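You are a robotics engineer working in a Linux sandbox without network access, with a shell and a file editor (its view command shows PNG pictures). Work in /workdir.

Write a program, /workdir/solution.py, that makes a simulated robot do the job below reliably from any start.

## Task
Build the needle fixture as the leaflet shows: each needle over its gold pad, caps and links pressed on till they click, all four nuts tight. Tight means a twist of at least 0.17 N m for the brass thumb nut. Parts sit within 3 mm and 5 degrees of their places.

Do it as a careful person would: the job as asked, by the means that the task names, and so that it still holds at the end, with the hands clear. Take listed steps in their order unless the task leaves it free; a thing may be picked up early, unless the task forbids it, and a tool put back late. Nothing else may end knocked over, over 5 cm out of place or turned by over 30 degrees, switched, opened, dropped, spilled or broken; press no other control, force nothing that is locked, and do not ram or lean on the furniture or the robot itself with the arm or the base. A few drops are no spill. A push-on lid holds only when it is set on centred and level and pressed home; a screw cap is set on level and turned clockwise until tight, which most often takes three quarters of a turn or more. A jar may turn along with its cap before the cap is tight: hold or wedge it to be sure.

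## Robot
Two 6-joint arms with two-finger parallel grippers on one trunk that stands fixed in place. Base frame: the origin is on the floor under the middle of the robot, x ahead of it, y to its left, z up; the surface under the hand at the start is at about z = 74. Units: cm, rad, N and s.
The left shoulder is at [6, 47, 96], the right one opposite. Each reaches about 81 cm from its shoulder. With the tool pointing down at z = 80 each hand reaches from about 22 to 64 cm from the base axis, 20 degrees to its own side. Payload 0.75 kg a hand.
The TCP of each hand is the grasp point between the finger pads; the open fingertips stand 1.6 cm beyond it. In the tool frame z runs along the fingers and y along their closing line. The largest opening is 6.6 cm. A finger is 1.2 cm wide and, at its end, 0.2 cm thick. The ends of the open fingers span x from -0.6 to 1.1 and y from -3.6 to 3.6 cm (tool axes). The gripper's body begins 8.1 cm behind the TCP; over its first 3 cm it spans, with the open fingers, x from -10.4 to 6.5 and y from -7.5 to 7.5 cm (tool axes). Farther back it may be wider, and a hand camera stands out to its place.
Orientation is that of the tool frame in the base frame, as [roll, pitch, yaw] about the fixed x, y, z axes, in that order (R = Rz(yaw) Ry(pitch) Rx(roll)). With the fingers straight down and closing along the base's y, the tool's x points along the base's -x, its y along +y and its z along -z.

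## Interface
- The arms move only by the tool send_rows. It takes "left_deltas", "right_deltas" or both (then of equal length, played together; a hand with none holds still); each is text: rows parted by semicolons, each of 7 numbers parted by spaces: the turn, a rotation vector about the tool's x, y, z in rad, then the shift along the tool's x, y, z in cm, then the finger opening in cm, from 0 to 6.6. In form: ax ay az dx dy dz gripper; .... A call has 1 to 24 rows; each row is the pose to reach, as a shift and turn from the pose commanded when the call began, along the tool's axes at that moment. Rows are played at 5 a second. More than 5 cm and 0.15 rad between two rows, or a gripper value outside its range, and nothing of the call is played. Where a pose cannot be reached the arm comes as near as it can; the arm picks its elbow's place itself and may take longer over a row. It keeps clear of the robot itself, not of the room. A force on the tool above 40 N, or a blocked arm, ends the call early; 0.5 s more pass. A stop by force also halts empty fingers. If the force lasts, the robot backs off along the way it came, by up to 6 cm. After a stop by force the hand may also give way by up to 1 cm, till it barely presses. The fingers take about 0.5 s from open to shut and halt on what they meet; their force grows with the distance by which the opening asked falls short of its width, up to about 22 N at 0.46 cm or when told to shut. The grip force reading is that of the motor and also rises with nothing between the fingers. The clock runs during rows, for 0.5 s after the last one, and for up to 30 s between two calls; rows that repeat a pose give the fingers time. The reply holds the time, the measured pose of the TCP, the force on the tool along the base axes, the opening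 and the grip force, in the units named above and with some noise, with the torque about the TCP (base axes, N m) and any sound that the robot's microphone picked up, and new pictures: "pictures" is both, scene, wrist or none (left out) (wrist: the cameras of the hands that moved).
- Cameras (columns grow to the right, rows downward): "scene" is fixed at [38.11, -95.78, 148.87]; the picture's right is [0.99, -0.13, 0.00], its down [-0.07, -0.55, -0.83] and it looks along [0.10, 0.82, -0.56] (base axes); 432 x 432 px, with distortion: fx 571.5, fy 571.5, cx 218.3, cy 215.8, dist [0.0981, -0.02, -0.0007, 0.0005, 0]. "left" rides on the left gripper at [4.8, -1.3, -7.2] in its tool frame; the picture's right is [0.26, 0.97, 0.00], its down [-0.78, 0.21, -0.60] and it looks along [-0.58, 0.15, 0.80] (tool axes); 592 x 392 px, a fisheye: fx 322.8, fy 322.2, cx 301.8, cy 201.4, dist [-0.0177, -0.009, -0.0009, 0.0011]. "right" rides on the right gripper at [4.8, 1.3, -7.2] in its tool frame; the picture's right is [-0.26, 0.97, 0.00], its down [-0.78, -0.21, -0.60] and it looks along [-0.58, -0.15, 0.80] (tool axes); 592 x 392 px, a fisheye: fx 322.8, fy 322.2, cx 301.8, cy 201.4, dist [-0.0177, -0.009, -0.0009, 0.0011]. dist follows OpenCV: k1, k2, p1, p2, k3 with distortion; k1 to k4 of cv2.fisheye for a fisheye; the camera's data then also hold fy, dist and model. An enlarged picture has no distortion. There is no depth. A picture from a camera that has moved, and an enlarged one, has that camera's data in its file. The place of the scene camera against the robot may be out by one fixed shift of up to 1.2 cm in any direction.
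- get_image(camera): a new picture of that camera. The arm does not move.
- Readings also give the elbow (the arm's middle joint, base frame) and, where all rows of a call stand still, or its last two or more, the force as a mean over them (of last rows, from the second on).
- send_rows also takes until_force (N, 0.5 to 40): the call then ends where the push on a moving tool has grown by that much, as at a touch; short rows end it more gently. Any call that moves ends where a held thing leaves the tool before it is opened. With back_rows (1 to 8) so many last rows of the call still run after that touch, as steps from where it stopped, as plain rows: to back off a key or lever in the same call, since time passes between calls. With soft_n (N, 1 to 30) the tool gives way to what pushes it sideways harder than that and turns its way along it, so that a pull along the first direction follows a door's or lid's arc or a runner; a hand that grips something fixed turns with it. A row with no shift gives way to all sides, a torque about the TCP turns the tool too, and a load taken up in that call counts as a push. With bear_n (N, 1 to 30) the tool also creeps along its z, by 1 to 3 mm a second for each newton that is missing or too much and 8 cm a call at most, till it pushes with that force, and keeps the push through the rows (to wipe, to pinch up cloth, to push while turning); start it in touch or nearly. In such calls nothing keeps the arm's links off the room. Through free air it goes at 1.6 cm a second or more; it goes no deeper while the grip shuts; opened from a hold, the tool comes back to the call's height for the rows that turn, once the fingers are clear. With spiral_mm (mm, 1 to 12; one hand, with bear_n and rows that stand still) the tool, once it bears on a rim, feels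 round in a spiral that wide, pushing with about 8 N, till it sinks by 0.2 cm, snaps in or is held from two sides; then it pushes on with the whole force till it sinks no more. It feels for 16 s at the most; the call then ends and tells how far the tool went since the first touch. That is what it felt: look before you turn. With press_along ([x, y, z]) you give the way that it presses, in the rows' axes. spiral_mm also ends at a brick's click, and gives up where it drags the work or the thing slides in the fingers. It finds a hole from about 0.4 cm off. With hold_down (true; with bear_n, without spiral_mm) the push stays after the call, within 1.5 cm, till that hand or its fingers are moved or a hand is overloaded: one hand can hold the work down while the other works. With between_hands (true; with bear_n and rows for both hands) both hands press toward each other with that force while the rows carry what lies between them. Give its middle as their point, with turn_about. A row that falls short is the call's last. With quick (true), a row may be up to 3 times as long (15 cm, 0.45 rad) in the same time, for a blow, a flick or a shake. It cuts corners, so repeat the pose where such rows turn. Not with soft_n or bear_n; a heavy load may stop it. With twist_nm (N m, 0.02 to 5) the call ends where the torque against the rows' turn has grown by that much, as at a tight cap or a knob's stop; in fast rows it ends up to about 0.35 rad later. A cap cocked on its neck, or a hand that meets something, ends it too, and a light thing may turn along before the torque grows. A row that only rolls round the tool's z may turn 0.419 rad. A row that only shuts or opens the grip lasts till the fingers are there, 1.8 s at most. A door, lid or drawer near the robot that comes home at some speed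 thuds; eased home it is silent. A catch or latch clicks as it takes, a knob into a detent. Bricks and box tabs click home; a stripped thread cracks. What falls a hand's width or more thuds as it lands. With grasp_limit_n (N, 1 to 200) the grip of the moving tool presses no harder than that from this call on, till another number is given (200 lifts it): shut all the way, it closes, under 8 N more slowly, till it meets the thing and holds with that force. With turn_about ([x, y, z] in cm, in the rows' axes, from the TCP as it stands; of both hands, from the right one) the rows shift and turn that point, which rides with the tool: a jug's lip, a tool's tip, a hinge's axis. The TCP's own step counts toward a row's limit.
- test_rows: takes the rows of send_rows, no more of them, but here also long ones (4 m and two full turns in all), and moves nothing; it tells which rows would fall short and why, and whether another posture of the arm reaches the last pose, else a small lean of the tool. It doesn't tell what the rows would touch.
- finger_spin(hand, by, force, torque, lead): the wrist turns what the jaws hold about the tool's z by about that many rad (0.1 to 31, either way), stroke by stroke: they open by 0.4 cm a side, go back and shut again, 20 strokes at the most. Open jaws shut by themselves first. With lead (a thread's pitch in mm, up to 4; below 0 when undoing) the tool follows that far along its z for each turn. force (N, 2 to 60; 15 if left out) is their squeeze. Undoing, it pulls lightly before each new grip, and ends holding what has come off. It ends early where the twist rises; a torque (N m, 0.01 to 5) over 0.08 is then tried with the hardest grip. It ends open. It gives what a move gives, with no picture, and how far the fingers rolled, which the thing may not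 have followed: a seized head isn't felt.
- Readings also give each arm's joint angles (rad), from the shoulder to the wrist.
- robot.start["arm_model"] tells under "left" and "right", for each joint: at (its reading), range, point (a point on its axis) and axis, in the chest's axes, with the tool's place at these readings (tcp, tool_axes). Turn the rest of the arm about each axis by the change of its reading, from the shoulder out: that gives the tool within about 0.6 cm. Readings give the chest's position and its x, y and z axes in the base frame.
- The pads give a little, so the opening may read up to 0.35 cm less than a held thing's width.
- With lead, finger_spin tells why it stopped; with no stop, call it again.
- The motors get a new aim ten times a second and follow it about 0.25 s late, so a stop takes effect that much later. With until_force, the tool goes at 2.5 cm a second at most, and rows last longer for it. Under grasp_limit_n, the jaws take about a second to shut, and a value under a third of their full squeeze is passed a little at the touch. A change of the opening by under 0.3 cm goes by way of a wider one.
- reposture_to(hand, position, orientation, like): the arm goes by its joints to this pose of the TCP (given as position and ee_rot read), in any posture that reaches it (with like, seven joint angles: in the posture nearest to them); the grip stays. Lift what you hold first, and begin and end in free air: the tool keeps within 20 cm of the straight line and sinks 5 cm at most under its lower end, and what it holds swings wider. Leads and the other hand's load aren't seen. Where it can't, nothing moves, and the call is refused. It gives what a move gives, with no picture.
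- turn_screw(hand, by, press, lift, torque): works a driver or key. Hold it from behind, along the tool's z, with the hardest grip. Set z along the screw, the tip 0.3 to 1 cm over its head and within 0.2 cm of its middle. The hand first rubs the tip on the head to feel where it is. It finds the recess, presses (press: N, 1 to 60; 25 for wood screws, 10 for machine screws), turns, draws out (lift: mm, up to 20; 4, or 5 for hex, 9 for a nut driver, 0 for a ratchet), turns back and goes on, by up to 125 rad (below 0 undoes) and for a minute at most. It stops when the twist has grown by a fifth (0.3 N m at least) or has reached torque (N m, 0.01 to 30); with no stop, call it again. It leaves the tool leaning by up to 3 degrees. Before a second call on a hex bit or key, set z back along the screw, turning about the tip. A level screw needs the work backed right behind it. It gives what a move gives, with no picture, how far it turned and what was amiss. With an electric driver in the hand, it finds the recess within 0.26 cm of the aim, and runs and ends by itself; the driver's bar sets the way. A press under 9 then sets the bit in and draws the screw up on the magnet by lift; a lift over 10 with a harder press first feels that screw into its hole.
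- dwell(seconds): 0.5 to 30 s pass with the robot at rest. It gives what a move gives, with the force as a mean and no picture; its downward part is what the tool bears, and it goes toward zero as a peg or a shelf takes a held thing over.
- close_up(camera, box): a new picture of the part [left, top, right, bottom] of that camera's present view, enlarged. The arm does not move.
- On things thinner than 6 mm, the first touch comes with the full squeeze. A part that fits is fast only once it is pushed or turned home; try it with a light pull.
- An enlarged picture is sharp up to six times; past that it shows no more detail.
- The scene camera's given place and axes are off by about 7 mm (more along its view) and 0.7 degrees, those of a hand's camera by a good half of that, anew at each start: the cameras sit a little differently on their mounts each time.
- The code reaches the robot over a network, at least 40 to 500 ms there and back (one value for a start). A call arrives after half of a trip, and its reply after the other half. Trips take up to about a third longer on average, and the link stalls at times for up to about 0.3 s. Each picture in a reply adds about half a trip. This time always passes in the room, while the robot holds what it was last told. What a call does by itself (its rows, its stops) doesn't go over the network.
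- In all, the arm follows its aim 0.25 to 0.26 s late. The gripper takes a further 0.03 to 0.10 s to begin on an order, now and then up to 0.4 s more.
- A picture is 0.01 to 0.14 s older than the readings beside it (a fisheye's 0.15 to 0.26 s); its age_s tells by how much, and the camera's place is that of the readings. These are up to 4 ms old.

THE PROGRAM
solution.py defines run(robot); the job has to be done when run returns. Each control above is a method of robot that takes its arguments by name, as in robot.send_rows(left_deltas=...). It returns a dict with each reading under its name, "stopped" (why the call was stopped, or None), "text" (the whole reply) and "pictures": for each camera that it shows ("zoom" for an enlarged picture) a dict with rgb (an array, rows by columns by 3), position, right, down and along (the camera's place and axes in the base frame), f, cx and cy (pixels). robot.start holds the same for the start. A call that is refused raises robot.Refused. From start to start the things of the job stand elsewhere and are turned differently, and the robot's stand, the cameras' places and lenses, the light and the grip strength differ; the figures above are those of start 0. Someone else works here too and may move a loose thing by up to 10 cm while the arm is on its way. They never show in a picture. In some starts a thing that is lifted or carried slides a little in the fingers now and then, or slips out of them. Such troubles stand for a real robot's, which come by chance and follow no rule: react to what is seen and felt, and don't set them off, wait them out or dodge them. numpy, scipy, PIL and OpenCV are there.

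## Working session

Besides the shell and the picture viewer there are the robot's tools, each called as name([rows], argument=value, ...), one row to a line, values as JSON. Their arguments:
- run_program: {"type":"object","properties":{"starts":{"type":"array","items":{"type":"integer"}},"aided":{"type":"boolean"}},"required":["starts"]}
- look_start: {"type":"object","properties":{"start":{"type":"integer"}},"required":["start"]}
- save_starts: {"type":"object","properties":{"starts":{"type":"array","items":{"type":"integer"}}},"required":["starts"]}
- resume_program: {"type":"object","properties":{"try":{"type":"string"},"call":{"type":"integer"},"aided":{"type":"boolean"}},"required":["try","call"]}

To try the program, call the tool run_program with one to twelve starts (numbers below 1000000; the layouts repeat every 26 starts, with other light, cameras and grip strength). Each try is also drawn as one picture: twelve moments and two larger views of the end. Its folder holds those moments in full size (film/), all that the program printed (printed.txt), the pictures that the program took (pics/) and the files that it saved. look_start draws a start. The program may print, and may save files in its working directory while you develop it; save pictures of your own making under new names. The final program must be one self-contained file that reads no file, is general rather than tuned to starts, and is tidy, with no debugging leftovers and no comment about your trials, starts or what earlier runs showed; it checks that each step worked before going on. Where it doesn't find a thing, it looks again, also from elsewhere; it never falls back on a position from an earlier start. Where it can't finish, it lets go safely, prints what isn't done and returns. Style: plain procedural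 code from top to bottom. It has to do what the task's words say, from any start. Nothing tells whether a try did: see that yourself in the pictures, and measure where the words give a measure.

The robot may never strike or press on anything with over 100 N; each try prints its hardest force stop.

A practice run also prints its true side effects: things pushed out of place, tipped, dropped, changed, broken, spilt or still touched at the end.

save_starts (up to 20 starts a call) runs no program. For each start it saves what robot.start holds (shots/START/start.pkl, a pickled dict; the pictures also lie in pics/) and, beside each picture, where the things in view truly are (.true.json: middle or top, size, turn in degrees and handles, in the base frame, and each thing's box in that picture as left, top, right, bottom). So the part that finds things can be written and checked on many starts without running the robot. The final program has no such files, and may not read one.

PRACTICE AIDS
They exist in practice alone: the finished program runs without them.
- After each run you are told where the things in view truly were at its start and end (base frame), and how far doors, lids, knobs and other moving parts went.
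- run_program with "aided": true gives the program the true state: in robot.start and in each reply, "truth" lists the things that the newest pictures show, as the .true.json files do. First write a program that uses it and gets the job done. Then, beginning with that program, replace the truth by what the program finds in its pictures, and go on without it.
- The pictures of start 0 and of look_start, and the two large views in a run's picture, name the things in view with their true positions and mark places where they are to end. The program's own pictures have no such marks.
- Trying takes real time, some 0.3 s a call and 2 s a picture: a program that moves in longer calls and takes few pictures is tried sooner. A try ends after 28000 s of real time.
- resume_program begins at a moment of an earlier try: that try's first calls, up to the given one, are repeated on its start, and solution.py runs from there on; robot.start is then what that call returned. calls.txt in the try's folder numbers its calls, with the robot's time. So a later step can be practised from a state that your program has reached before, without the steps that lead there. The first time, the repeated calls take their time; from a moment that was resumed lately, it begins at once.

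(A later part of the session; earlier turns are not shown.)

```bash
cd /workdir; cat src/05_dots.py | cut -c1-200; cat src/40_calibrate.py src/45_start.py
```

```text
# Solder dots printed on the base, in hundredths of a cm from its middle.
DOTS = np.reshape([
    -689, 462, -615, -29, -600, -382, -572, 622, -565, 133, -556, 20, -545, -93, -532, 502, -515,
    -110, -512, 50, -482, -11, -473, -237, -472, -544, -466, 940, -465, -344, -435, 48, -422, -695,
    -416, 62, -406, -455, -390, -572, -378, 778, -357, -866, -342, -4, -336, -800, -333, 382, -329,
    121, -328, -354, -326, -456, -319, -375, -304, -839, -304, -623, -298, 792, -295, -28, -255,
    703, -245, 26, -231, 538, -219, -186, -213, -940, -205, -396, -204, 410, -199, 435, -198, -252,
    -197, -732, -185, 304, -162, -364, -152, -137, -152, -567, -138, 844, -122, -550, -113, 59,
    -110, -909, -95, -464, -87, 850, -81, 132, -63, 6, -49, -297, -46, -940, -33, 27, -15, 93, -15,
    -819, 4, -610, 20, -640, 43, -719, 45, -611, 54, 247, 78, -238, 82, 118, 85, 200, 87, 292, 87,
    -480, 88, 775, 115, 332, 116, 622, 121, -793, 127, -554, 127, -408, 128, -281, 131, -453, 139,
    230, 145, 586, 153, -371, 157, -107, 178, 372, 182, 310, 187, -584, 202, -354, 261, -441, 274,
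    -906, 281, 409, 321, -747, 333, 732, 335, 476, 335, -210, 336, 142, 337, -37, 354, 419, 382,
    -197, 392, 556, 403, 895, 409, -719, 411, -400, 413, -750, 415, 303, 418, -98, 420, 589, 422,
    63, 454, -394, 466, -596, 467, -533, 481, 706, 483, -757, 483, 532, 534, -628, 545, 877, 551,
    -20, 569, -638, 574, -299, 591, 306, 596, 551, 599, 448, 605, -529, 619, 388, 622, 548, 648,
    592, 652, 801, 674, 941,
], (-1, 2)) / 100
DOTS = np.c_[DOTS, np.zeros(len(DOTS))]


# ---------------------------------------------------------------- the base as a measure

def find_dots(view, scale=30):
    """Bright dots on the blue plate, for a view whose frame is given in the base's axes."""
    low, high = -PLATE_HALF - 1.5, PLATE_HALF + 1.5
    image, pixels = from_above(view, low, high, 0, scale)
    light = image[..., 0] * np.float32(0.6) + image[..., 1] * np.float32(0.4)
    blob = cv2.GaussianBlur(light, (0, 0), 1.5) - cv2.GaussianBlur(light, (0, 0), 3.5)
    light = cv2.GaussianBlur(light, (0, 0), 1.2)
    ring = cv2.circle(np.zeros((13, 13), np.uint8), (6, 6), 6, 1, 1)
    ground = cv2.medianBlur(image, 15).astype(int)
    dot = ((blob == cv2.dilate(blob, np.ones((5, 5)))) & (blob > 2) & (light - cv2.dilate(light, ring) > 6)
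           & (ground[..., 2] > ground[..., 0] + 15) & inside(view, pixels))
    i, j = np.nonzero(dot[1:-1, 1:-1])
    i, j = i + 1, j + 1
    di = (blob[i + 1, j] - blob[i - 1, j]) / (4 * blob[i, j] - 2 * blob[i + 1, j] - 2 * blob[i - 1, j] + 1e-6)
    dj = (blob[i, j + 1] - blob[i, j - 1]) / (4 * blob[i, j] - 2 * blob[i, j + 1] - 2 * blob[i, j - 1] + 1e-6)
    points = np.c_[low[0] + (i + di) / scale, low[1] + (j + dj) / scale, np.zeros(len(i))]
    return points, project(view, points)


def match_dots(points, slack, turns, scales):
    """The pairs of seen and printed dots that most agree on one shift."""
    best = (np.zeros(0, int), np.zeros(0, int))
    middle = points.mean(axis=0)
    for turn in turns:
        for scale in scales:
            shifts = (DOTS[None] - (scale * (points - middle) @ rot_z(turn).T + middle)[:, None])[..., :2]
            i, j = np.nonzero(np.abs(shifts).max(axis=2) < slack)
            if len(i) <= len(best[0]):
                continue
            tree = cKDTree(shifts[i, j])
            agree = tree.query_ball_point(tree.data[tree.query_ball_point(tree.data, 0.13, return_length=True).argmax()], 0.16)
            if len(agree) > len(best[0]):
                best = (i[agree], j[agree])
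    return best


def sight_plate(view, plate, rough=False):
    """The camera's frame in the base's axes, measured from the dots, with its information; or None."""
    prior = T = inv(plate) @ view["frame"]
    spread = np.repeat([2.0, 0.08] if rough else [0.5, 0.01], 3)
    points, pixels = find_dots(seen_from(view, T))
    if len(points) < 6:
        return None
    if rough:
        i, j = match_dots(points, 3.0, np.radians(np.arange(-9, 9.1, 1.5)), (0.92, 0.96, 1.0, 1.04, 1.08))
    else:
        i, j = match_dots(points, 0.7, np.radians([0, -1, 1]), (1.0,))
    for tolerance in (0.3, 0.2, 0.12, 0.08) if rough else (0.15, 0.08):
        if len(i) < 6:
            return None

        def miss(x):
            moved = T @ step_frame(x)
            error = project(seen_from(view, moved), DOTS[j]) - pixels[i]
            return error.ravel() / 0.3, frame_step(inv(prior) @ moved) / spread

        x, information = solve(miss, np.zeros(6), 30 * tolerance, rounds=5)
        T = T @ step_frame(x)
        points, pixels = find_dots(seen_from(view, T)) if rough else (points, pixels)
        if not len(points):
            return None
        gaps = np.linalg.norm(project(seen_from(view, T), DOTS)[None] - pixels[:, None], axis=2)
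        size = view["f"] / np.linalg.norm(points - T[:3, 3], axis=1)
        i = np.nonzero(gaps.min(axis=1) < tolerance * size)[0]
        j = gaps.argmin(axis=1)[i]
    if len(i) < (18 if rough else 7):
        return None
    return {"frame": T, "information": information, "count": len(i), "read": view["read"], "q": view["q"]}


def refit(bench, arm, move_plate):
    """Fits the arm's errors, and the base's place if asked, to all the arm's sights of the base."""
    plate = bench["plate"]
    sights = arm["sights"][:12] + arm["sights"][12:][-12:]
    joints = [read_joints(arm, s["read"] @ inv(arm["mount"]), s["q"]) for s in sights]
    weights = [np.linalg.cholesky(inv(inv(s["information"]) + np.diag(ARM_NOISE ** 2))).T for s in sights]
    count = len(ERROR_SPREAD)

    def placed(x):
        return plate @ flat_frame(x[count], x[count + 1], 0, x[count + 2])

    def miss(x):
        parts = []
        for sight, q, weight in zip(sights, joints, weights):
            where = placed(x) if sight["plate"] is plate else sight["plate"]
            parts.append(weight @ frame_step(inv(where @ sight["frame"]) @ true_camera(arm, q, x[:count])))
        return np.concatenate(parts), np.r_[x[:count] / ERROR_SPREAD, x[count:] / (3.0 if move_plate else 1e-4)]

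    x, _ = solve(miss, np.r_[arm["errors"], 0, 0, 0], 8.0, rounds=4 if len(sights) < 5 else 2)
    arm["errors"] = x[:count]
    plate[:] = placed(x)
    arm["reach"] = upright_reach(arm, plate[:3, 3])


def find_plate(views):
    """The base's rough frame: the place and turn at which a plate covers the most blue."""
    low, high, scale = np.array([20, -50]), np.array([85, 50]), 2
    blue = 0
    for view in views:
        image, pixels = from_above(view, low, high, PLATE_TOP, scale)
        r, g, b = image.astype(int).transpose(2, 0, 1)
        blue = blue + shown(view, pixels) * np.where((b > 1.6 * r + 10) & (b > 1.15 * g), 1.0, -0.4)
    blue = np.clip(blue, -0.4, 1).astype(np.float32)
    best = (0.3, None)
    for yaw in np.radians(np.arange(-88, 90, 4)):
        x, y = np.mgrid[-30:31, -30:31] / scale
        local = np.abs(np.stack([x, y], axis=2) @ rot_z(yaw)[:2, :2])
        within = (local < PLATE_HALF).all(axis=2)
        rim = (local < PLATE_HALF + 1.5).all(axis=2) & ~within
        score = cv2.filter2D(blue, -1, ((within * 1.0 - rim) / within.sum()).astype(np.float32))
        if score.max() > best[0]:
            i, j = np.unravel_index(score.argmax(), score.shape)
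            best = (score.max(), flat_frame(low[0] + i / scale, low[1] + j / scale, PLATE_TOP, yaw))
    return best[1]


def plate_corners(plate, extra=0.0, z=0.0):
    x, y = PLATE_HALF + extra
    return apply(plate, [[x, y, z], [-x, y, z], [-x, -y, z], [x, -y, z]])


# ---------------------------------------------------------------- the fingers as a measure

def measure_fingers(arm, view):
    """Finds the fingertips' frame against the camera from the outline of the open fingers."""
    view = dict(view, smooth=softened(view, 0.8))
    edges = []
    for side in (-1, 1):
        near, far, outer, back, front = finger_points(FINGER_OUTLINE, side, view["width"])
        edges += [line(near, far, 0.06), line(outer, (outer + back) / 2, 0.08), line(far, front, 0.12)]
    edges = np.concatenate(edges)
    nominal = inv(frame(TIP_IN_TOOL)) @ arm["mount"]
    dark = cv2.GaussianBlur(np.log(view["smooth"].mean(axis=2) + 10), (0, 0), 3.0)
    centres = np.array([finger_points([[0, 0.3, -1.0]], np.sign(e[1]), view["width"])[0] for e in edges])

    def contrast(shift):
        own = seen_from(view, shifted(nominal, shift))
        pixels = project(own, edges[:, :3])
        along = project(own, edges[:, :3] + 0.01 * edges[:, 3:]) - pixels
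        across = along[:, ::-1] * [-1, 1] / np.linalg.norm(along, axis=1, keepdims=True)
        across *= np.sign(((pixels - project(own, centres)) * across).sum(axis=1))[:, None]
        sides = sample(dark, np.array([pixels + 5 * across, pixels - 5 * across]))
        return np.clip(sides[0] - sides[1], -0.7, 0.7).mean()

    grid = np.mgrid[-1.2:1.3:0.2, -1.0:1.1:0.2, -1.5:1.6:0.25].reshape(3, -1).T
    T = shifted(nominal, max(grid, key=contrast))
    for reach in (14, 8, 4, 2):
        pixels, across, found = find_edges(seen_from(view, T), edges, reach)

        def miss(x):
            moved = step_frame(x) @ T
            error = ((project(seen_from(view, moved), edges[found, :3]) - pixels[found]) * across[found]).sum(axis=1)
            off = np.r_[moved[:3, 3] - nominal[:3, 3], rot_vector(moved[:3, :3] @ nominal[:3, :3].T)]
            return error, off / np.repeat([0.6, 0.005], 3)

        x, _ = solve(miss, np.zeros(6), reach / 4)
        share = (np.abs(miss(x)[0]) < 1.0).sum() / len(edges)
        T = step_frame(x) @ T
    if share > 0.6:
        arm["tip"] = inv(T)
    return share > 0.6


# ---------------------------------------------------------------- getting about

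def heading_to(arm, point):
    offset = np.asarray(point)[:2] - arm["points"][1, :2]
    return np.arctan2(offset[1], offset[0])


def reach_to(arm, point):
    return np.linalg.norm(np.asarray(point)[:2] - arm["points"][1, :2])


def viewpoint(arm, target, distance, ahead, lean=0.0, turn=0.0, roll=0.0):
    """The fingertips' frame from which the camera sees target so far off, at an angle ahead of the fingers."""
    hand = hand_frame((0, 0, 0), heading_to(arm, target) + turn, lean) @ frame(R=rot([roll, 0, 0]))
    camera = inv(arm["tip"])[:3, 3]
    way = np.array([-np.sin(ahead), -camera[1] / 10, np.cos(ahead)])
    return shifted(hand, target - hand[:3, :3] @ (camera + distance * way))


def straight_path(arm, q, tip):
    """Joint angles along the straight line from where q puts the fingertips to the frame tip."""
    start, path = true_tip(arm, q), []
    step = frame_step(inv(start) @ tip)
    count = int(max(np.linalg.norm(step[:3]) / 2.5, np.linalg.norm(step[3:]) / 0.2)) + 1
    for t in np.linspace(0, 1, count + 1)[1:]:
        q = joints_for(arm, blend(start, tip, t), q)
        if margin_of(arm, q) < -0.25:
            raise RuntimeError("out of the %s arm's reach" % arm["side"])
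        path.append(q)
    return path


def glide(robot, arm, tip, stride=2.5, grip=None):
    follow(robot, arm, straight_path(arm, arm["q"], tip), stride, grip)


def lifted(tip):
    return raised(tip, max(0.0, CARRY - tip[2, 3]))


def move_over(robot, arm, tip, grip=None):
    """Goes up, across and down to tip."""
    path = straight_path(arm, arm["q"], lifted(true_tip(arm)))
    if arm["adrift"]:
        follow(robot, arm, path)
        take_command(robot, arm, arm["q"])
        path = [arm["q"]]
    ends = [path[-1], joints_for(arm, lifted(tip))]
    if ends[1] is None:
        raise RuntimeError("out of the %s arm's reach" % arm["side"])
    for t in np.linspace(0, 1, int(np.abs(ends[1] - ends[0]).max() / 0.5) + 2)[1:-1]:
        q = ends[0] + t * (ends[1] - ends[0])
        higher = joints_for(arm, lifted(true_tip(arm, q)), q)
        path.append(higher if margin_of(arm, higher) > 0 else q)
    follow(robot, arm, path + [ends[1]] + straight_path(arm, ends[1], tip), 4.0, grip)


def home_of(arm):
    place = np.array([28, 38 * arm["sign"], 98])
    return hand_frame(place, heading_to(arm, place))


def send_home(robot, arms):
    for arm in arms:
        if np.linalg.norm((true_tip(arm) - home_of(arm))[:3, 3]) > 5:
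            move_over(robot, arm, home_of(arm))
            arm["adrift"] = True


def call_on(robot, bench, arm):
    """Gets the other arm out of this one's way."""
    send_home(robot, [other for other in bench["arms"] if other is not arm])
    return arm


def nearest_arm(bench, point):
    return min(bench["arms"], key=lambda arm: reach_to(arm, point))


def view_from(robot, arm, target, distance, ahead, lean=0.0, turn=0.0, roll=0.0):
    """Takes the camera to a viewpoint, leaning further if it is out of reach."""
    for more in np.radians([0, 8, 16, 24, 32, 40, 48]):
        tip = viewpoint(arm, target, distance, ahead, lean + more, turn, roll)
        tip = lifted(tip)
        if margin_of(arm, joints_for(arm, tip)) > 0.02:
            move_over(robot, arm, tip, OPEN)
            return True
    return False


# ---------------------------------------------------------------- finding the base, and each arm's errors

def start_view(robot, arm):
    picture = robot.start["pictures"][arm["side"]]
    return new_view(picture, arm, picture_frame(picture))


def add_sight(bench, arm, view, rough=False):
    sight = sight_plate(view, bench["plate"], rough)
    if sight is not None:
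        arm["sights"].append(dict(sight, plate=bench["plate"]))
    return sight


def locate_base(robot, bench, arm, guess):
    """Finds the base near guess by its colour and then by its dots."""
    for distance, lean, turn in ((36, 0.0, 0.0), (32, 0.3, -0.4), (40, 0.2, 0.4)):
        if not view_from(robot, arm, guess, distance, 0.55, lean, turn):
            continue
        plate = find_plate([look(robot, arm)])
        if plate is None:
            continue
        guess = plate[:3, 3]
        view = look(robot, arm, plate_corners(plate))
        for turn in np.radians([0, 15, -15, 180, 90, -90]):
            sight = sight_plate(view, plate @ frame(R=rot_z(turn)), rough=True)
            if sight is not None:
                seen = view["frame"] @ inv(sight["frame"])
                bench["plate"] = flat_frame(seen[0, 3], seen[1, 3], PLATE_TOP, yaw_of(seen))
                arm["sights"].append(dict(sight, plate=bench["plate"]))
                refit(bench, arm, True)
                return True
    return False


def calibrate(robot, bench, arm, move_plate, count):
    """Looks at the base from several sides and fits the arm's errors to what is seen; gives the views that counted."""
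    views = []
    for pose in CALIBRATION_VIEWS:
        if len(views) < count and view_from(robot, arm, bench["plate"][:3, 3], *pose):
            view = look(robot, arm, plate_corners(bench["plate"], -1.0))
            if add_sight(bench, arm, view, rough=len(arm["sights"]) < 3) or add_sight(bench, arm, view, rough=True):
                views.append(view)
                refit(bench, arm, move_plate)
    return views


def look_down(robot, arm, target, turn=0.0):
    """A wide picture of the table round target, or None if the arm can't get over it."""
    if not view_from(robot, arm, np.r_[target[:2], TABLE], 34, 0.33, 0.0, turn):
        return None
    camera = inv(arm["tip"])[:3, 3]
    return dict(look(robot, arm, apply(true_tip(arm), [camera + [-0.4, -0.13, 1]]), least=140), target=target)
```

```bash
cd /workdir; cat src/50_shapes.py src/55_map.py
```

```text
# ---------------------------------------------------------------- shapes

def circle(x, y, z, radius):
    angle = np.linspace(0, 2 * np.pi, int(np.clip(radius * 40, 4, 48)), endpoint=False)
    return np.c_[x + radius * np.cos(angle), y + radius * np.sin(angle), z + 0 * angle,
                 -np.sin(angle), np.cos(angle), 0 * angle]


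def rectangle(x, y, z, half_x, half_y):
    corners = [(x + i * half_x, y + j * half_y, z) for i, j in ((1, 1), (-1, 1), (-1, -1), (1, -1), (1, 1))]
    return np.concatenate([line(a, b, 0.25, 0.1) for a, b in zip(corners, corners[1:])])


@cache
def outline(mark):
    return circle(*mark) if len(mark) == 4 else rectangle(*mark)


def solid_edges(solid, eye):
    x, y, bottom, top, *size = solid
    if len(size) == 1:
        toward = np.arctan2(eye[1] - y, eye[0] - x)
        spread = np.arccos(min(1.0, size[0] / (np.hypot(eye[0] - x, eye[1] - y) + 1e-9)))
        posts = [(x + size[0] * np.cos(a), y + size[0] * np.sin(a)) for a in (toward + spread, toward - spread)]
    else:
        posts = [(x + i * size[0], y + j * size[1]) for i in (-1, 1) for j in (-1, 1)]
    side_on = np.hypot(eye[0] - x, eye[1] - y) / np.linalg.norm(eye - [x, y, top])
    edges = [line((*post, bottom), (*post, top), 0.15 / side_on, 0.1) for post in posts if (top - bottom) * side_on > 0.3]
    return np.concatenate(edges + [outline((x, y, z, *size)) for z in (top, bottom)])


def hidden(points, eye, solids, grow=-0.02):
    """Which points lie behind or in one of the solids, seen from eye."""
    way = eye - points
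    way[np.abs(way) < 1e-9] = 1e-9
    out = np.zeros(len(points), bool)
    for x, y, bottom, top, *size in solids:
        at = points - [x, y, (bottom + top) / 2]
        half = np.array([size[0], size[-1], (top - bottom) / 2]) + grow
        ends = np.array([(-half - at) / way, (half - at) / way])
        enter, leave = ends.min(axis=0).max(axis=1), ends.max(axis=0).min(axis=1)
        if len(size) == 1:
            a, b = (way[:, :2] ** 2).sum(axis=1), (way[:, :2] * at[:, :2]).sum(axis=1)
            root = np.sqrt(np.maximum(b * b - a * ((at[:, :2] ** 2).sum(axis=1) - half[0] ** 2), 0))
            enter, leave = np.maximum(enter, (-b - root) / a), np.minimum(leave, (-b + root) / a)
        out |= np.maximum(enter, 0) < leave
    return out


def edges_from(shape, pose, eye):
    """Points with directions on those edges of a shape at pose that can be seen from eye."""
    eye = apply(inv(pose), eye)
    edges = np.concatenate([solid_edges(solid, eye) for solid in shape["solids"]]
                           + [outline(mark) for mark in shape["marks"]])
    edges = edges[~hidden(edges[:, :3], eye, shape["solids"])]
    return np.c_[apply(pose, edges[:, :3]), edges[:, 3:] @ pose[:3, :3].T]


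@cache
def filling(solid, share, spacing):
    """Points that fill the inner share of a solid."""
    x, y, bottom, top, *size = solid
    half = np.array([size[0], size[-1], (top - bottom) / 2]) * share
    points = np.stack(np.meshgrid(*[np.linspace(-h, h, int(2 * h / spacing) + 2) for h in half]), axis=3).reshape(-1, 3)
    if len(size) == 1:
        points[:, :2] *= np.minimum(1, half[0] / (np.linalg.norm(points[:, :2], axis=1, keepdims=True) + 1e-9))
    return points + [x, y, (bottom + top) / 2]


def body_of(shape, spacing=0.4):
    return np.concatenate([filling(solid, 1.0, spacing) for solid in shape["solids"]])


def core_of(shape):
    """Points that show in the shape's own colour from any side."""
    bulky = [solid for solid in shape["solids"] if solid[-1] > 0.25]
    return np.concatenate([filling(solid, 0.7, 1.0) for solid in bulky])


def middle_of(shape):
    body = body_of(shape, 20.0)
    return (body.min(axis=0) + body.max(axis=0)) / 2


def radius_of(shape):
    return np.linalg.norm(body_of(shape) - middle_of(shape), axis=1).max()


def run_on(shape, pose, edges):
    """The shape's lengthwise edges drawn on past its ends, where none should show."""
    axis, ends = pose[:3, 0], body_of(shape)[:, 0]
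    long = edges[np.abs(edges[:, 3:] @ axis) > 0.999]
    moved = np.concatenate([long + np.r_[way * 0.4 * np.ptp(ends) * axis, 0, 0, 0] for way in (-1, 1)])
    along = (moved[:, :3] - pose[:3, 3]) @ axis
    return moved[((along < ends.min() - 0.3) | (along > ends.max() + 0.3)) & (shape["period"] > 0)]


def resting(shape, rest):
    """The shape's pose as it lies on or over the table, its middle over the origin."""
    T = frame(R=rot([0, rest[1], 0]) @ rot([rest[0], 0, 0]))
    middle = apply(T, middle_of(shape))
    return shifted(T, [-middle[0], -middle[1], TABLE + rest[2] - apply(T, body_of(shape))[:, 2].min()])


# ---------------------------------------------------------------- a shape's place in pictures

def likeness(image, colour):
    """From 1 where the picture has that colour to 0 where it clearly has not."""
    red, green, blue = np.log(image.astype(np.float32) + 10).transpose(2, 0, 1)
    values = (red - green, blue - green, np.maximum(np.maximum(red, green), blue))
    off = sum(np.abs(np.clip(value, low, high) - value) for value, (low, high) in zip(values, COLOURS[colour]))
    return np.clip(1 - off / 0.12, 0, 1)


def edge_field(image):
    """Each pixel's edge as a vector at twice its angle, of a length that saturates at 1."""
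    level = np.sqrt(cv2.GaussianBlur(image.astype(np.float32), (0, 0), 0.6) + 20)
    du, dv = cv2.Sobel(level, -1, 1, 0), cv2.Sobel(level, -1, 0, 1)
    field = np.dstack([(du * du - dv * dv).sum(axis=2), 2 * (du * dv).sum(axis=2)])
    strength = np.linalg.norm(field, axis=2, keepdims=True)
    return field / (strength + (1.0 + 2.0 * np.sqrt(np.percentile(strength, 30))) ** 2)


def doubled(directions):
    """What edge_field shows along lines that run in these directions."""
    angle = 2 * np.arctan2(directions[:, 1], directions[:, 0])
    return -np.c_[np.cos(angle), np.sin(angle)]


def balanced(expected):
    """Weights that add up to 1 and keep edges of one direction from outvoting the rest."""
    weights = np.exp(6 * (expected @ expected.T - 1)).sum(axis=1) ** -0.7
    return weights / weights.sum()


def evidence(view, colour):
    """Edges and colour in one picture, blank where fingers are."""
    layers = np.dstack([edge_field(view["rgb"]), likeness(view["rgb"], colour) - 0.5])
    return (layers * (view["clear"] > 0.008)[..., None]).astype(np.float32)


def spot(view, shape, rest, centre, radius):
    """Likely poses of a shape that rests so, within radius of centre, each with a score."""
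    pose = resting(shape, rest)
    edges = edges_from(shape, pose, np.array([0.01, 0.01, 1000.0]))
    blanks = run_on(shape, pose, edges)
    scale = np.clip(32 / radius_of(shape), 5, 8)
    half = int(radius_of(shape) * scale) + 2
    low = np.asarray(centre)[:2] - radius - half / scale
    _, pixels = from_above(view, low, low + 2 * (radius + half / scale), np.median(edges[:, 2]), scale)
    shrink = np.median(np.linalg.norm(np.diff(pixels[::8], axis=1), axis=2))
    flat = {"rgb": sample(softened(view, 0.4 * shrink), pixels), "clear": sample(view["clear"], pixels)}
    layers = cv2.GaussianBlur(evidence(flat, shape["colour"]), (0, 0), 0.7)
    rows, columns = np.nonzero(layers[half:-half, half:-half, 2] > 0.2)
    if len(rows) < 12:
        return []
    first = np.maximum([rows.min() - half, columns.min() - half], 0)
    layers = layers[first[0]:rows.max() + 3 * half, first[1]:columns.max() + 3 * half]
    size = [fft.next_fast_len(n, real=True) for n in layers.shape[:2]]
    spectrum = fft.rfft2(layers.transpose(2, 0, 1), size)
    period = shape["period"] if rest[0] % np.pi == 0 and rest[1] % np.pi == 0 else 2 * np.pi
    score = np.zeros(np.subtract(layers.shape[:2], 2 * half), np.float32)
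    turn = score.copy()
    core, weights = apply(pose, core_of(shape)), balanced(doubled(edges[:, 3:]))
    for yaw in np.linspace(0, period, int(period * radius_of(shape) * scale / 2.2) + 1, endpoint=False):
        R, kernel = rot_z(yaw), np.zeros((2 * half + 1, 2 * half + 1, 3), np.float32)
        expected = np.c_[doubled((edges[:, 3:] @ R.T)[:, 1::-1]), np.zeros(len(edges))]
        for points, values in ((edges[:, :3], expected * weights[:, None]), (core, np.array([0, 0, 0.3 / len(core)]))):
            i, j = half - np.round((points @ R.T)[:, :2] * scale).astype(int).T
            np.add.at(kernel, (i, j), values)
        match = fft.irfft2((spectrum * fft.rfft2(kernel.transpose(2, 0, 1), size)).sum(axis=0), size)
        match = match[2 * half:len(layers), 2 * half:layers.shape[1]]
        turn[match > score] = yaw
        score = np.maximum(score, match)
    found = []
    for i, j in np.argwhere((score == cv2.dilate(score, np.ones((7, 7)))) & (score > 0.38)):
        R = rot_z(turn[i, j])
        spots = ((blanks[:, :3] @ R.T)[:, :2] * scale + [i + half, j + half])[:, ::-1]
        found.append((score[i, j] - running_on(layers, spots, (blanks[:, 3:] @ R.T)[:, 1::-1]),
                      flat_frame(*(low + (first + [i, j] + half) / scale), 0, turn[i, j]) @ pose))
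    return found


def running_on(layers, pixels, directions):
    """The penalty for edges that show along these blank lines."""
    if not len(pixels):
        return 0.0
    return 0.5 * max(0.0, (sample(layers, pixels[None])[0, :, :2] * doubled(directions)).sum(axis=1).mean())


def pixel_motion(view, points, centre):
    """Pixels of points, and how they move with a shift and a turn about centre."""
    pixels = project(view, points)
    by_shift = np.stack([project(view, points + 1e-3 * e) - pixels for e in np.eye(3)], axis=2) / 1e-3
    return pixels, np.concatenate([by_shift, np.cross((points - centre)[:, None], by_shift)], axis=2)


def nudged(pose, centre, step):
    R = rot(step[3:])
    return frame(centre + R @ (pose[:3, 3] - centre) + step[:3], R @ pose[:3, :3])


def agreement(cut, layers, shape, pose, steps):
    """How well edges and colour agree with the shape at each of some steps away from pose."""
    centre = apply(pose, middle_of(shape))
    edges = edges_from(shape, pose, cut["frame"][:3, 3])
    pixels, motion = pixel_motion(cut, np.r_[edges[:, :3], apply(pose, core_of(shape))], centre)
    count = len(edges)
    expected = doubled((motion[:count, :, :3] @ edges[:, 3:, None])[..., 0])
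    seen = sample(layers, pixels + (steps @ motion.reshape(-1, 6).T).reshape(len(steps), -1, 2))
    clear = shown(cut, pixels, 0.008)
    weights = balanced(expected)
    return ((seen[:, :count, :2] * expected).sum(axis=2) @ weights / max(clear[:count] @ weights, cut["least"]),
            seen[:, count:, 2].sum(axis=1) / max(clear[count:].sum(), 0.4 * (len(pixels) - count)) + 0.5)


def hunt(cuts, shape, pose, spread, blurs=(3.0, 3.0, 2.0, 1.2, 1.2, 0.6), count=250):
    """A random search that closes in on the pose that agrees best; spread may be a matrix."""
    root = np.diag(spread) if np.ndim(spread) == 1 else spread
    for blur in blurs:
        steps = RANDOM.normal(size=(count, len(root))) @ root
        steps[0] = 0
        score = 0
        for cut in cuts:
            if blur not in cut:
                cut[blur] = cv2.GaussianBlur(cut["layers"], (0, 0), blur)
            edges, colour = agreement(cut, cut[blur], shape, pose, steps)
            score = score + edges + 0.25 * colour
        best = steps[np.argsort(-score)[:count // 14]]
        step = best[:count // 40].mean(axis=0)
        pose = nudged(pose, apply(pose, middle_of(shape)), step)
        root = np.linalg.qr(np.r_[(best - step) / np.sqrt(len(best)), 0.3 * root], mode="r")
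    return pose


def fit(cuts, shape, pose, prior, spread, reaches=(5, 3, 2, 2)):
    """Lays the shape's edges on those of the pictures, within spread of the pose prior; spread may be a matrix."""
    middle, root = middle_of(shape), np.diag(spread) if np.ndim(spread) == 1 else spread
    for reach in reaches:
        centre = apply(pose, middle)
        off = np.r_[centre - apply(prior, middle), rot_vector(pose[:3, :3] @ prior[:3, :3].T)] @ np.linalg.pinv(root)
        rows, gaps = [], []
        for cut in cuts:
            edges = edges_from(shape, pose, cut["frame"][:3, 3])
            found_at, across, found = find_edges(cut, edges, reach)
            pixels, motion = pixel_motion(cut, edges[:, :3], centre)
            found &= shown(cut, pixels, 0.008)
            rows.append((across[:, None] @ motion)[found, 0] @ root.T)
            gaps.append(((found_at - pixels) * across).sum(axis=1)[found])
        rows, gaps, step = np.concatenate(rows), np.concatenate(gaps), np.zeros(len(root))
        for _ in range(4):
            weight = 2.0 / np.sqrt((1 + ((gaps - rows @ step) / (reach / 4)) ** 2) * (1 + len(gaps) / len(cuts)))
            step = np.linalg.lstsq(np.r_[rows * weight[:, None], np.eye(len(root))], np.r_[gaps * weight, -off], rcond=None)[0]
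        pose = nudged(pose, centre, step @ root)
    return pose


def cuts_around(views, shape, pose, extra, scale):
    cuts = [cut_out(view, apply(pose, middle_of(shape)), radius_of(shape) + extra, scale) for view in views]
    return [dict(cut, layers=evidence(cut, shape["colour"])) for cut in cuts]


def rate(cuts, shape, pose):
    """The share of the shape's edges, and of its colour, that the pictures show."""
    return np.mean([agreement(cut, cut["layers"], shape, pose, np.zeros((1, 6))) for cut in cuts], axis=0)[:, 0]


def merit_of(views, kind, pose):
    """How sure it is that a part lies at pose: its edges and colour show, end where it ends, and it is borne."""
    shape = SHAPES[kind]
    cuts = cuts_around(views, shape, pose, 0.8 * radius_of(shape), np.clip(100 / radius_of(shape), 18, 30))
    shares = np.array([rate([cut], shape, pose) for cut in cuts])
    merit = shares[:, 0].mean() - 0.8 * max(0.0, 0.5 - shares[:, 1].max())
    for cut in cuts:
        blanks = run_on(shape, pose, edges_from(shape, pose, cut["frame"][:3, 3]))
        pixels = project(cut, blanks[:, :3])
        merit -= running_on(cut["layers"], pixels, project(cut, blanks[:, :3] + 0.01 * blanks[:, 3:]) - pixels) / len(cuts)
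    lowest = apply(pose, body_of(shape))[:, 2].min() - TABLE
    steep = abs(pose[2, 0]) - 0.72 if "arm" in kind else 0.0
    return merit - 0.2 * max(0.0, -0.5 - lowest, lowest - 5.5, 5 * steep)


def rolled(pose, angle):
    """A needle arm's pose turned about its bar."""
    return pose @ frame((0, 0, 0.44), rot([angle, 0, 0])) @ frame((0, 0, -0.44))


def best_of(cuts, shape, poses):
    return max(poses, key=lambda pose: rate(cuts, shape, pose) @ [1, 0.3])


def make_out(views, kind, guesses, slack, depth=0.0, tilt=0.0):
    """The pose of a part that agrees best with the views, from some guesses."""
    shape = SHAPES[kind]
    scale = np.clip(75 / radius_of(shape), 14, 28)
    cuts = cuts_around(views, shape, guesses[0], 2.5 * slack + depth + 1.0, scale)
    turn = 0.08 if shape["period"] or lean_of(guesses[0]) > 0.3 else 0.0
    search = np.array([slack, slack, depth, tilt, tilt, turn])
    rough = best_of(cuts, shape, [hunt(cuts, shape, guess, search) for guess in guesses])
    cuts = cuts_around(views, shape, rough, 0.4, 1.6 * scale)
    return fit(cuts, shape, rough, guesses[0], search * [10, 10, 2, 2, 2, 5] + [0, 0, 0.07, 0.003, 0.003, 0])


def make_out_arm(views, kind, guess, rolls):
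    """The same for a needle arm, which may lie at any height and slant and on any side."""
    shape = SHAPES[kind]
    middle = apply(guess, middle_of(shape))
    back = (views[0]["frame"][:3, 3] - middle) / (views[0]["frame"][2, 3] - middle[2])
    cuts = cuts_around(views, shape, guess, 3.0, 11)
    search = np.r_[np.diag([0.3, 0.3, 0.1, 0.2, 0.2, 0.08]), [np.r_[0.5 * back, 0, 0, 0]]]
    flipped = nudged(guess, middle, np.array([0, 0, 0, 0, 0, np.pi]))
    starts = [shifted(pose, height * back) for pose in (guess, flipped) for height in (0.0, 1.0)]
    rough = best_of(cuts, shape, [hunt(cuts, shape, start, search) for start in starts])
    cuts = cuts_around(views, shape, rough, 1.6, 22)
    poses = []
    for angle in np.linspace(0, 2 * np.pi, rolls, endpoint=False):
        search = np.r_[np.diag([0.12, 0.12, 0.12, 0.03, 0.03, 0.02]), [np.r_[0, 0, 0, 0.25 * rough[:3, 0]]]]
        pose = hunt(cuts, shape, rolled(rough, angle), search, (3.0, 2.0, 1.2, 0.6))
        poses.append(fit(cuts, shape, pose, pose, np.array([1, 1, 1, 0.3, 0.3, 0.3])))
    return max(poses, key=lambda pose: rate(cuts, shape, pose) @ [1, 0.3] + 0.02 * pose[2, 2])


# ---------------------------------------------------------------- a map of the table

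def map_points(z, step=1):
    x, y = np.mgrid[0:MAP_SIZE[0]:step, 0:MAP_SIZE[1]:step] * CELL + MAP_LOW[:, None, None]
    return np.dstack([x, y, np.full(x.shape, z)])


def cells_of(points):
    cells = np.clip(np.round((points[..., :2] - MAP_LOW) / CELL).astype(int), 0, np.subtract(MAP_SIZE, 1))
    return cells[..., 0], cells[..., 1]


def widened(layer, distance):
    size = 2 * int(round(distance / CELL)) + 1
    return cv2.dilate(layer.astype(np.float32), cv2.getStructuringElement(cv2.MORPH_ELLIPSE, (size, size)))


def table_colour(views, plate):
    """The table's colour for one camera, taken from round the base."""
    corners = plate_corners(plate, 3.0, TABLE - PLATE_TOP)
    ring = np.concatenate([line(a, b, 0.5)[:, :3] for a, b in zip(corners, np.roll(corners, 1, axis=0))])
    colours = []
    for view in views:
        pixels = project(view, ring)
        colours.append(sample(view["rgb"], pixels[None])[0][shown(view, pixels)])
    colours = np.log(np.concatenate(colours) + 10.0)
    grey = np.ptp(colours, axis=1) < 0.2
    colours = colours[grey] if grey.sum() > 20 else colours
    return np.median(colours[colours[:, 1] >= np.percentile(colours[:, 1], 40)], axis=0)


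def bare_table(view, colour):
    """The pixels that show the table: wide, smooth stretches of its colour."""
    level = np.log(softened(view, 0.7 + view["f"] / 900) + 10) - colour
    slope = np.hypot(cv2.Sobel(level, -1, 1, 0), cv2.Sobel(level, -1, 0, 1)).max(axis=2) / 8 * view["f"] / 34
    bare = (np.ptp(level, axis=2) < 0.1) & (np.abs(level[..., 1] + 0.05) < 0.42) & (slope < 0.35) & (view["clear"] > 0.015)
    _, labels, stats, _ = cv2.connectedComponentsWithStats(bare.astype(np.uint8), connectivity=4)
    return (bare & (stats[labels, cv2.CC_STAT_AREA] > (0.2 * view["f"]) ** 2)).astype(np.uint8)


def note_table(bench, view, colour):
    """Strikes from the map whatever the view looks through on its way to the bare table."""
    bare = bare_table(view, colour)
    points = map_points(TABLE)
    bench["free"] |= sample(bare, project(view, points.reshape(-1, 3)).reshape(MAP_SIZE + (2,))) > 0
    for level, z in zip(bench["solid"], LEVELS):
        points = map_points(TABLE + z, 2)[level]
        if len(points):
            pixels = np.clip(project(view, points), 0, np.subtract(bare.shape[::-1], 1)).astype(int)
            level[level] = bare[pixels[:, 1], pixels[:, 0]] == 0


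def heights(things):
    """How high some shapes, each at its pose, stand over each cell of the table."""
    layer = np.zeros(MAP_SIZE, np.float32)
    for shape, pose in things:
        points = apply(pose, body_of(shape, 0.18))
        np.maximum.at(layer, cells_of(points), np.maximum(points[:, 2] - TABLE, 0.05))
    return layer


def shapes_of(parts):
    return [(SHAPES[part["kind"]], part["pose"]) for part in parts]


def on_base(bench, plate):
    """The base and what is fitted to it, were it at plate."""
    return [(BASE, plate)] + [(SHAPES[part["kind"]], plate @ part["goal"]) for part in bench["fitted"]]


def note_clutter(bench):
    """Notes where things that are no part of the job stand, and how high they may be."""
    bench["free"] |= widened(heights(on_base(bench, bench["plate"]) + shapes_of(bench["parts"])) > 0, 1.2) > 0
    _, labels, stats, _ = cv2.connectedComponentsWithStats((~bench["free"]).astype(np.uint8))
    bench["free"] |= stats[labels, cv2.CC_STAT_AREA] < 1.5 / CELL ** 2
    top = cv2.resize(np.cumprod(bench["solid"], axis=0).sum(axis=0).astype(np.float32), MAP_SIZE[::-1])
    top[:np.argmax(bench["free"].sum(axis=1) > 30 / CELL) + int(1.5 / CELL)] = 0
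    bench["clutter"] = top * ~bench["free"]


def obstacles(things, clutter):
    """Height maps of what the hand must not touch, should keep off, had better keep off, and might touch."""
    layer = heights(things)
    layer[:int((OWN_STAND - MAP_LOW[0]) / CELL)] = 10
    layers = np.dstack([layer, widened(layer, 0.5), widened(layer, 1.2), clutter])
    return np.where(layers > 0, layers, [-0.4, -1, -1, -1]).astype(np.float32)
```

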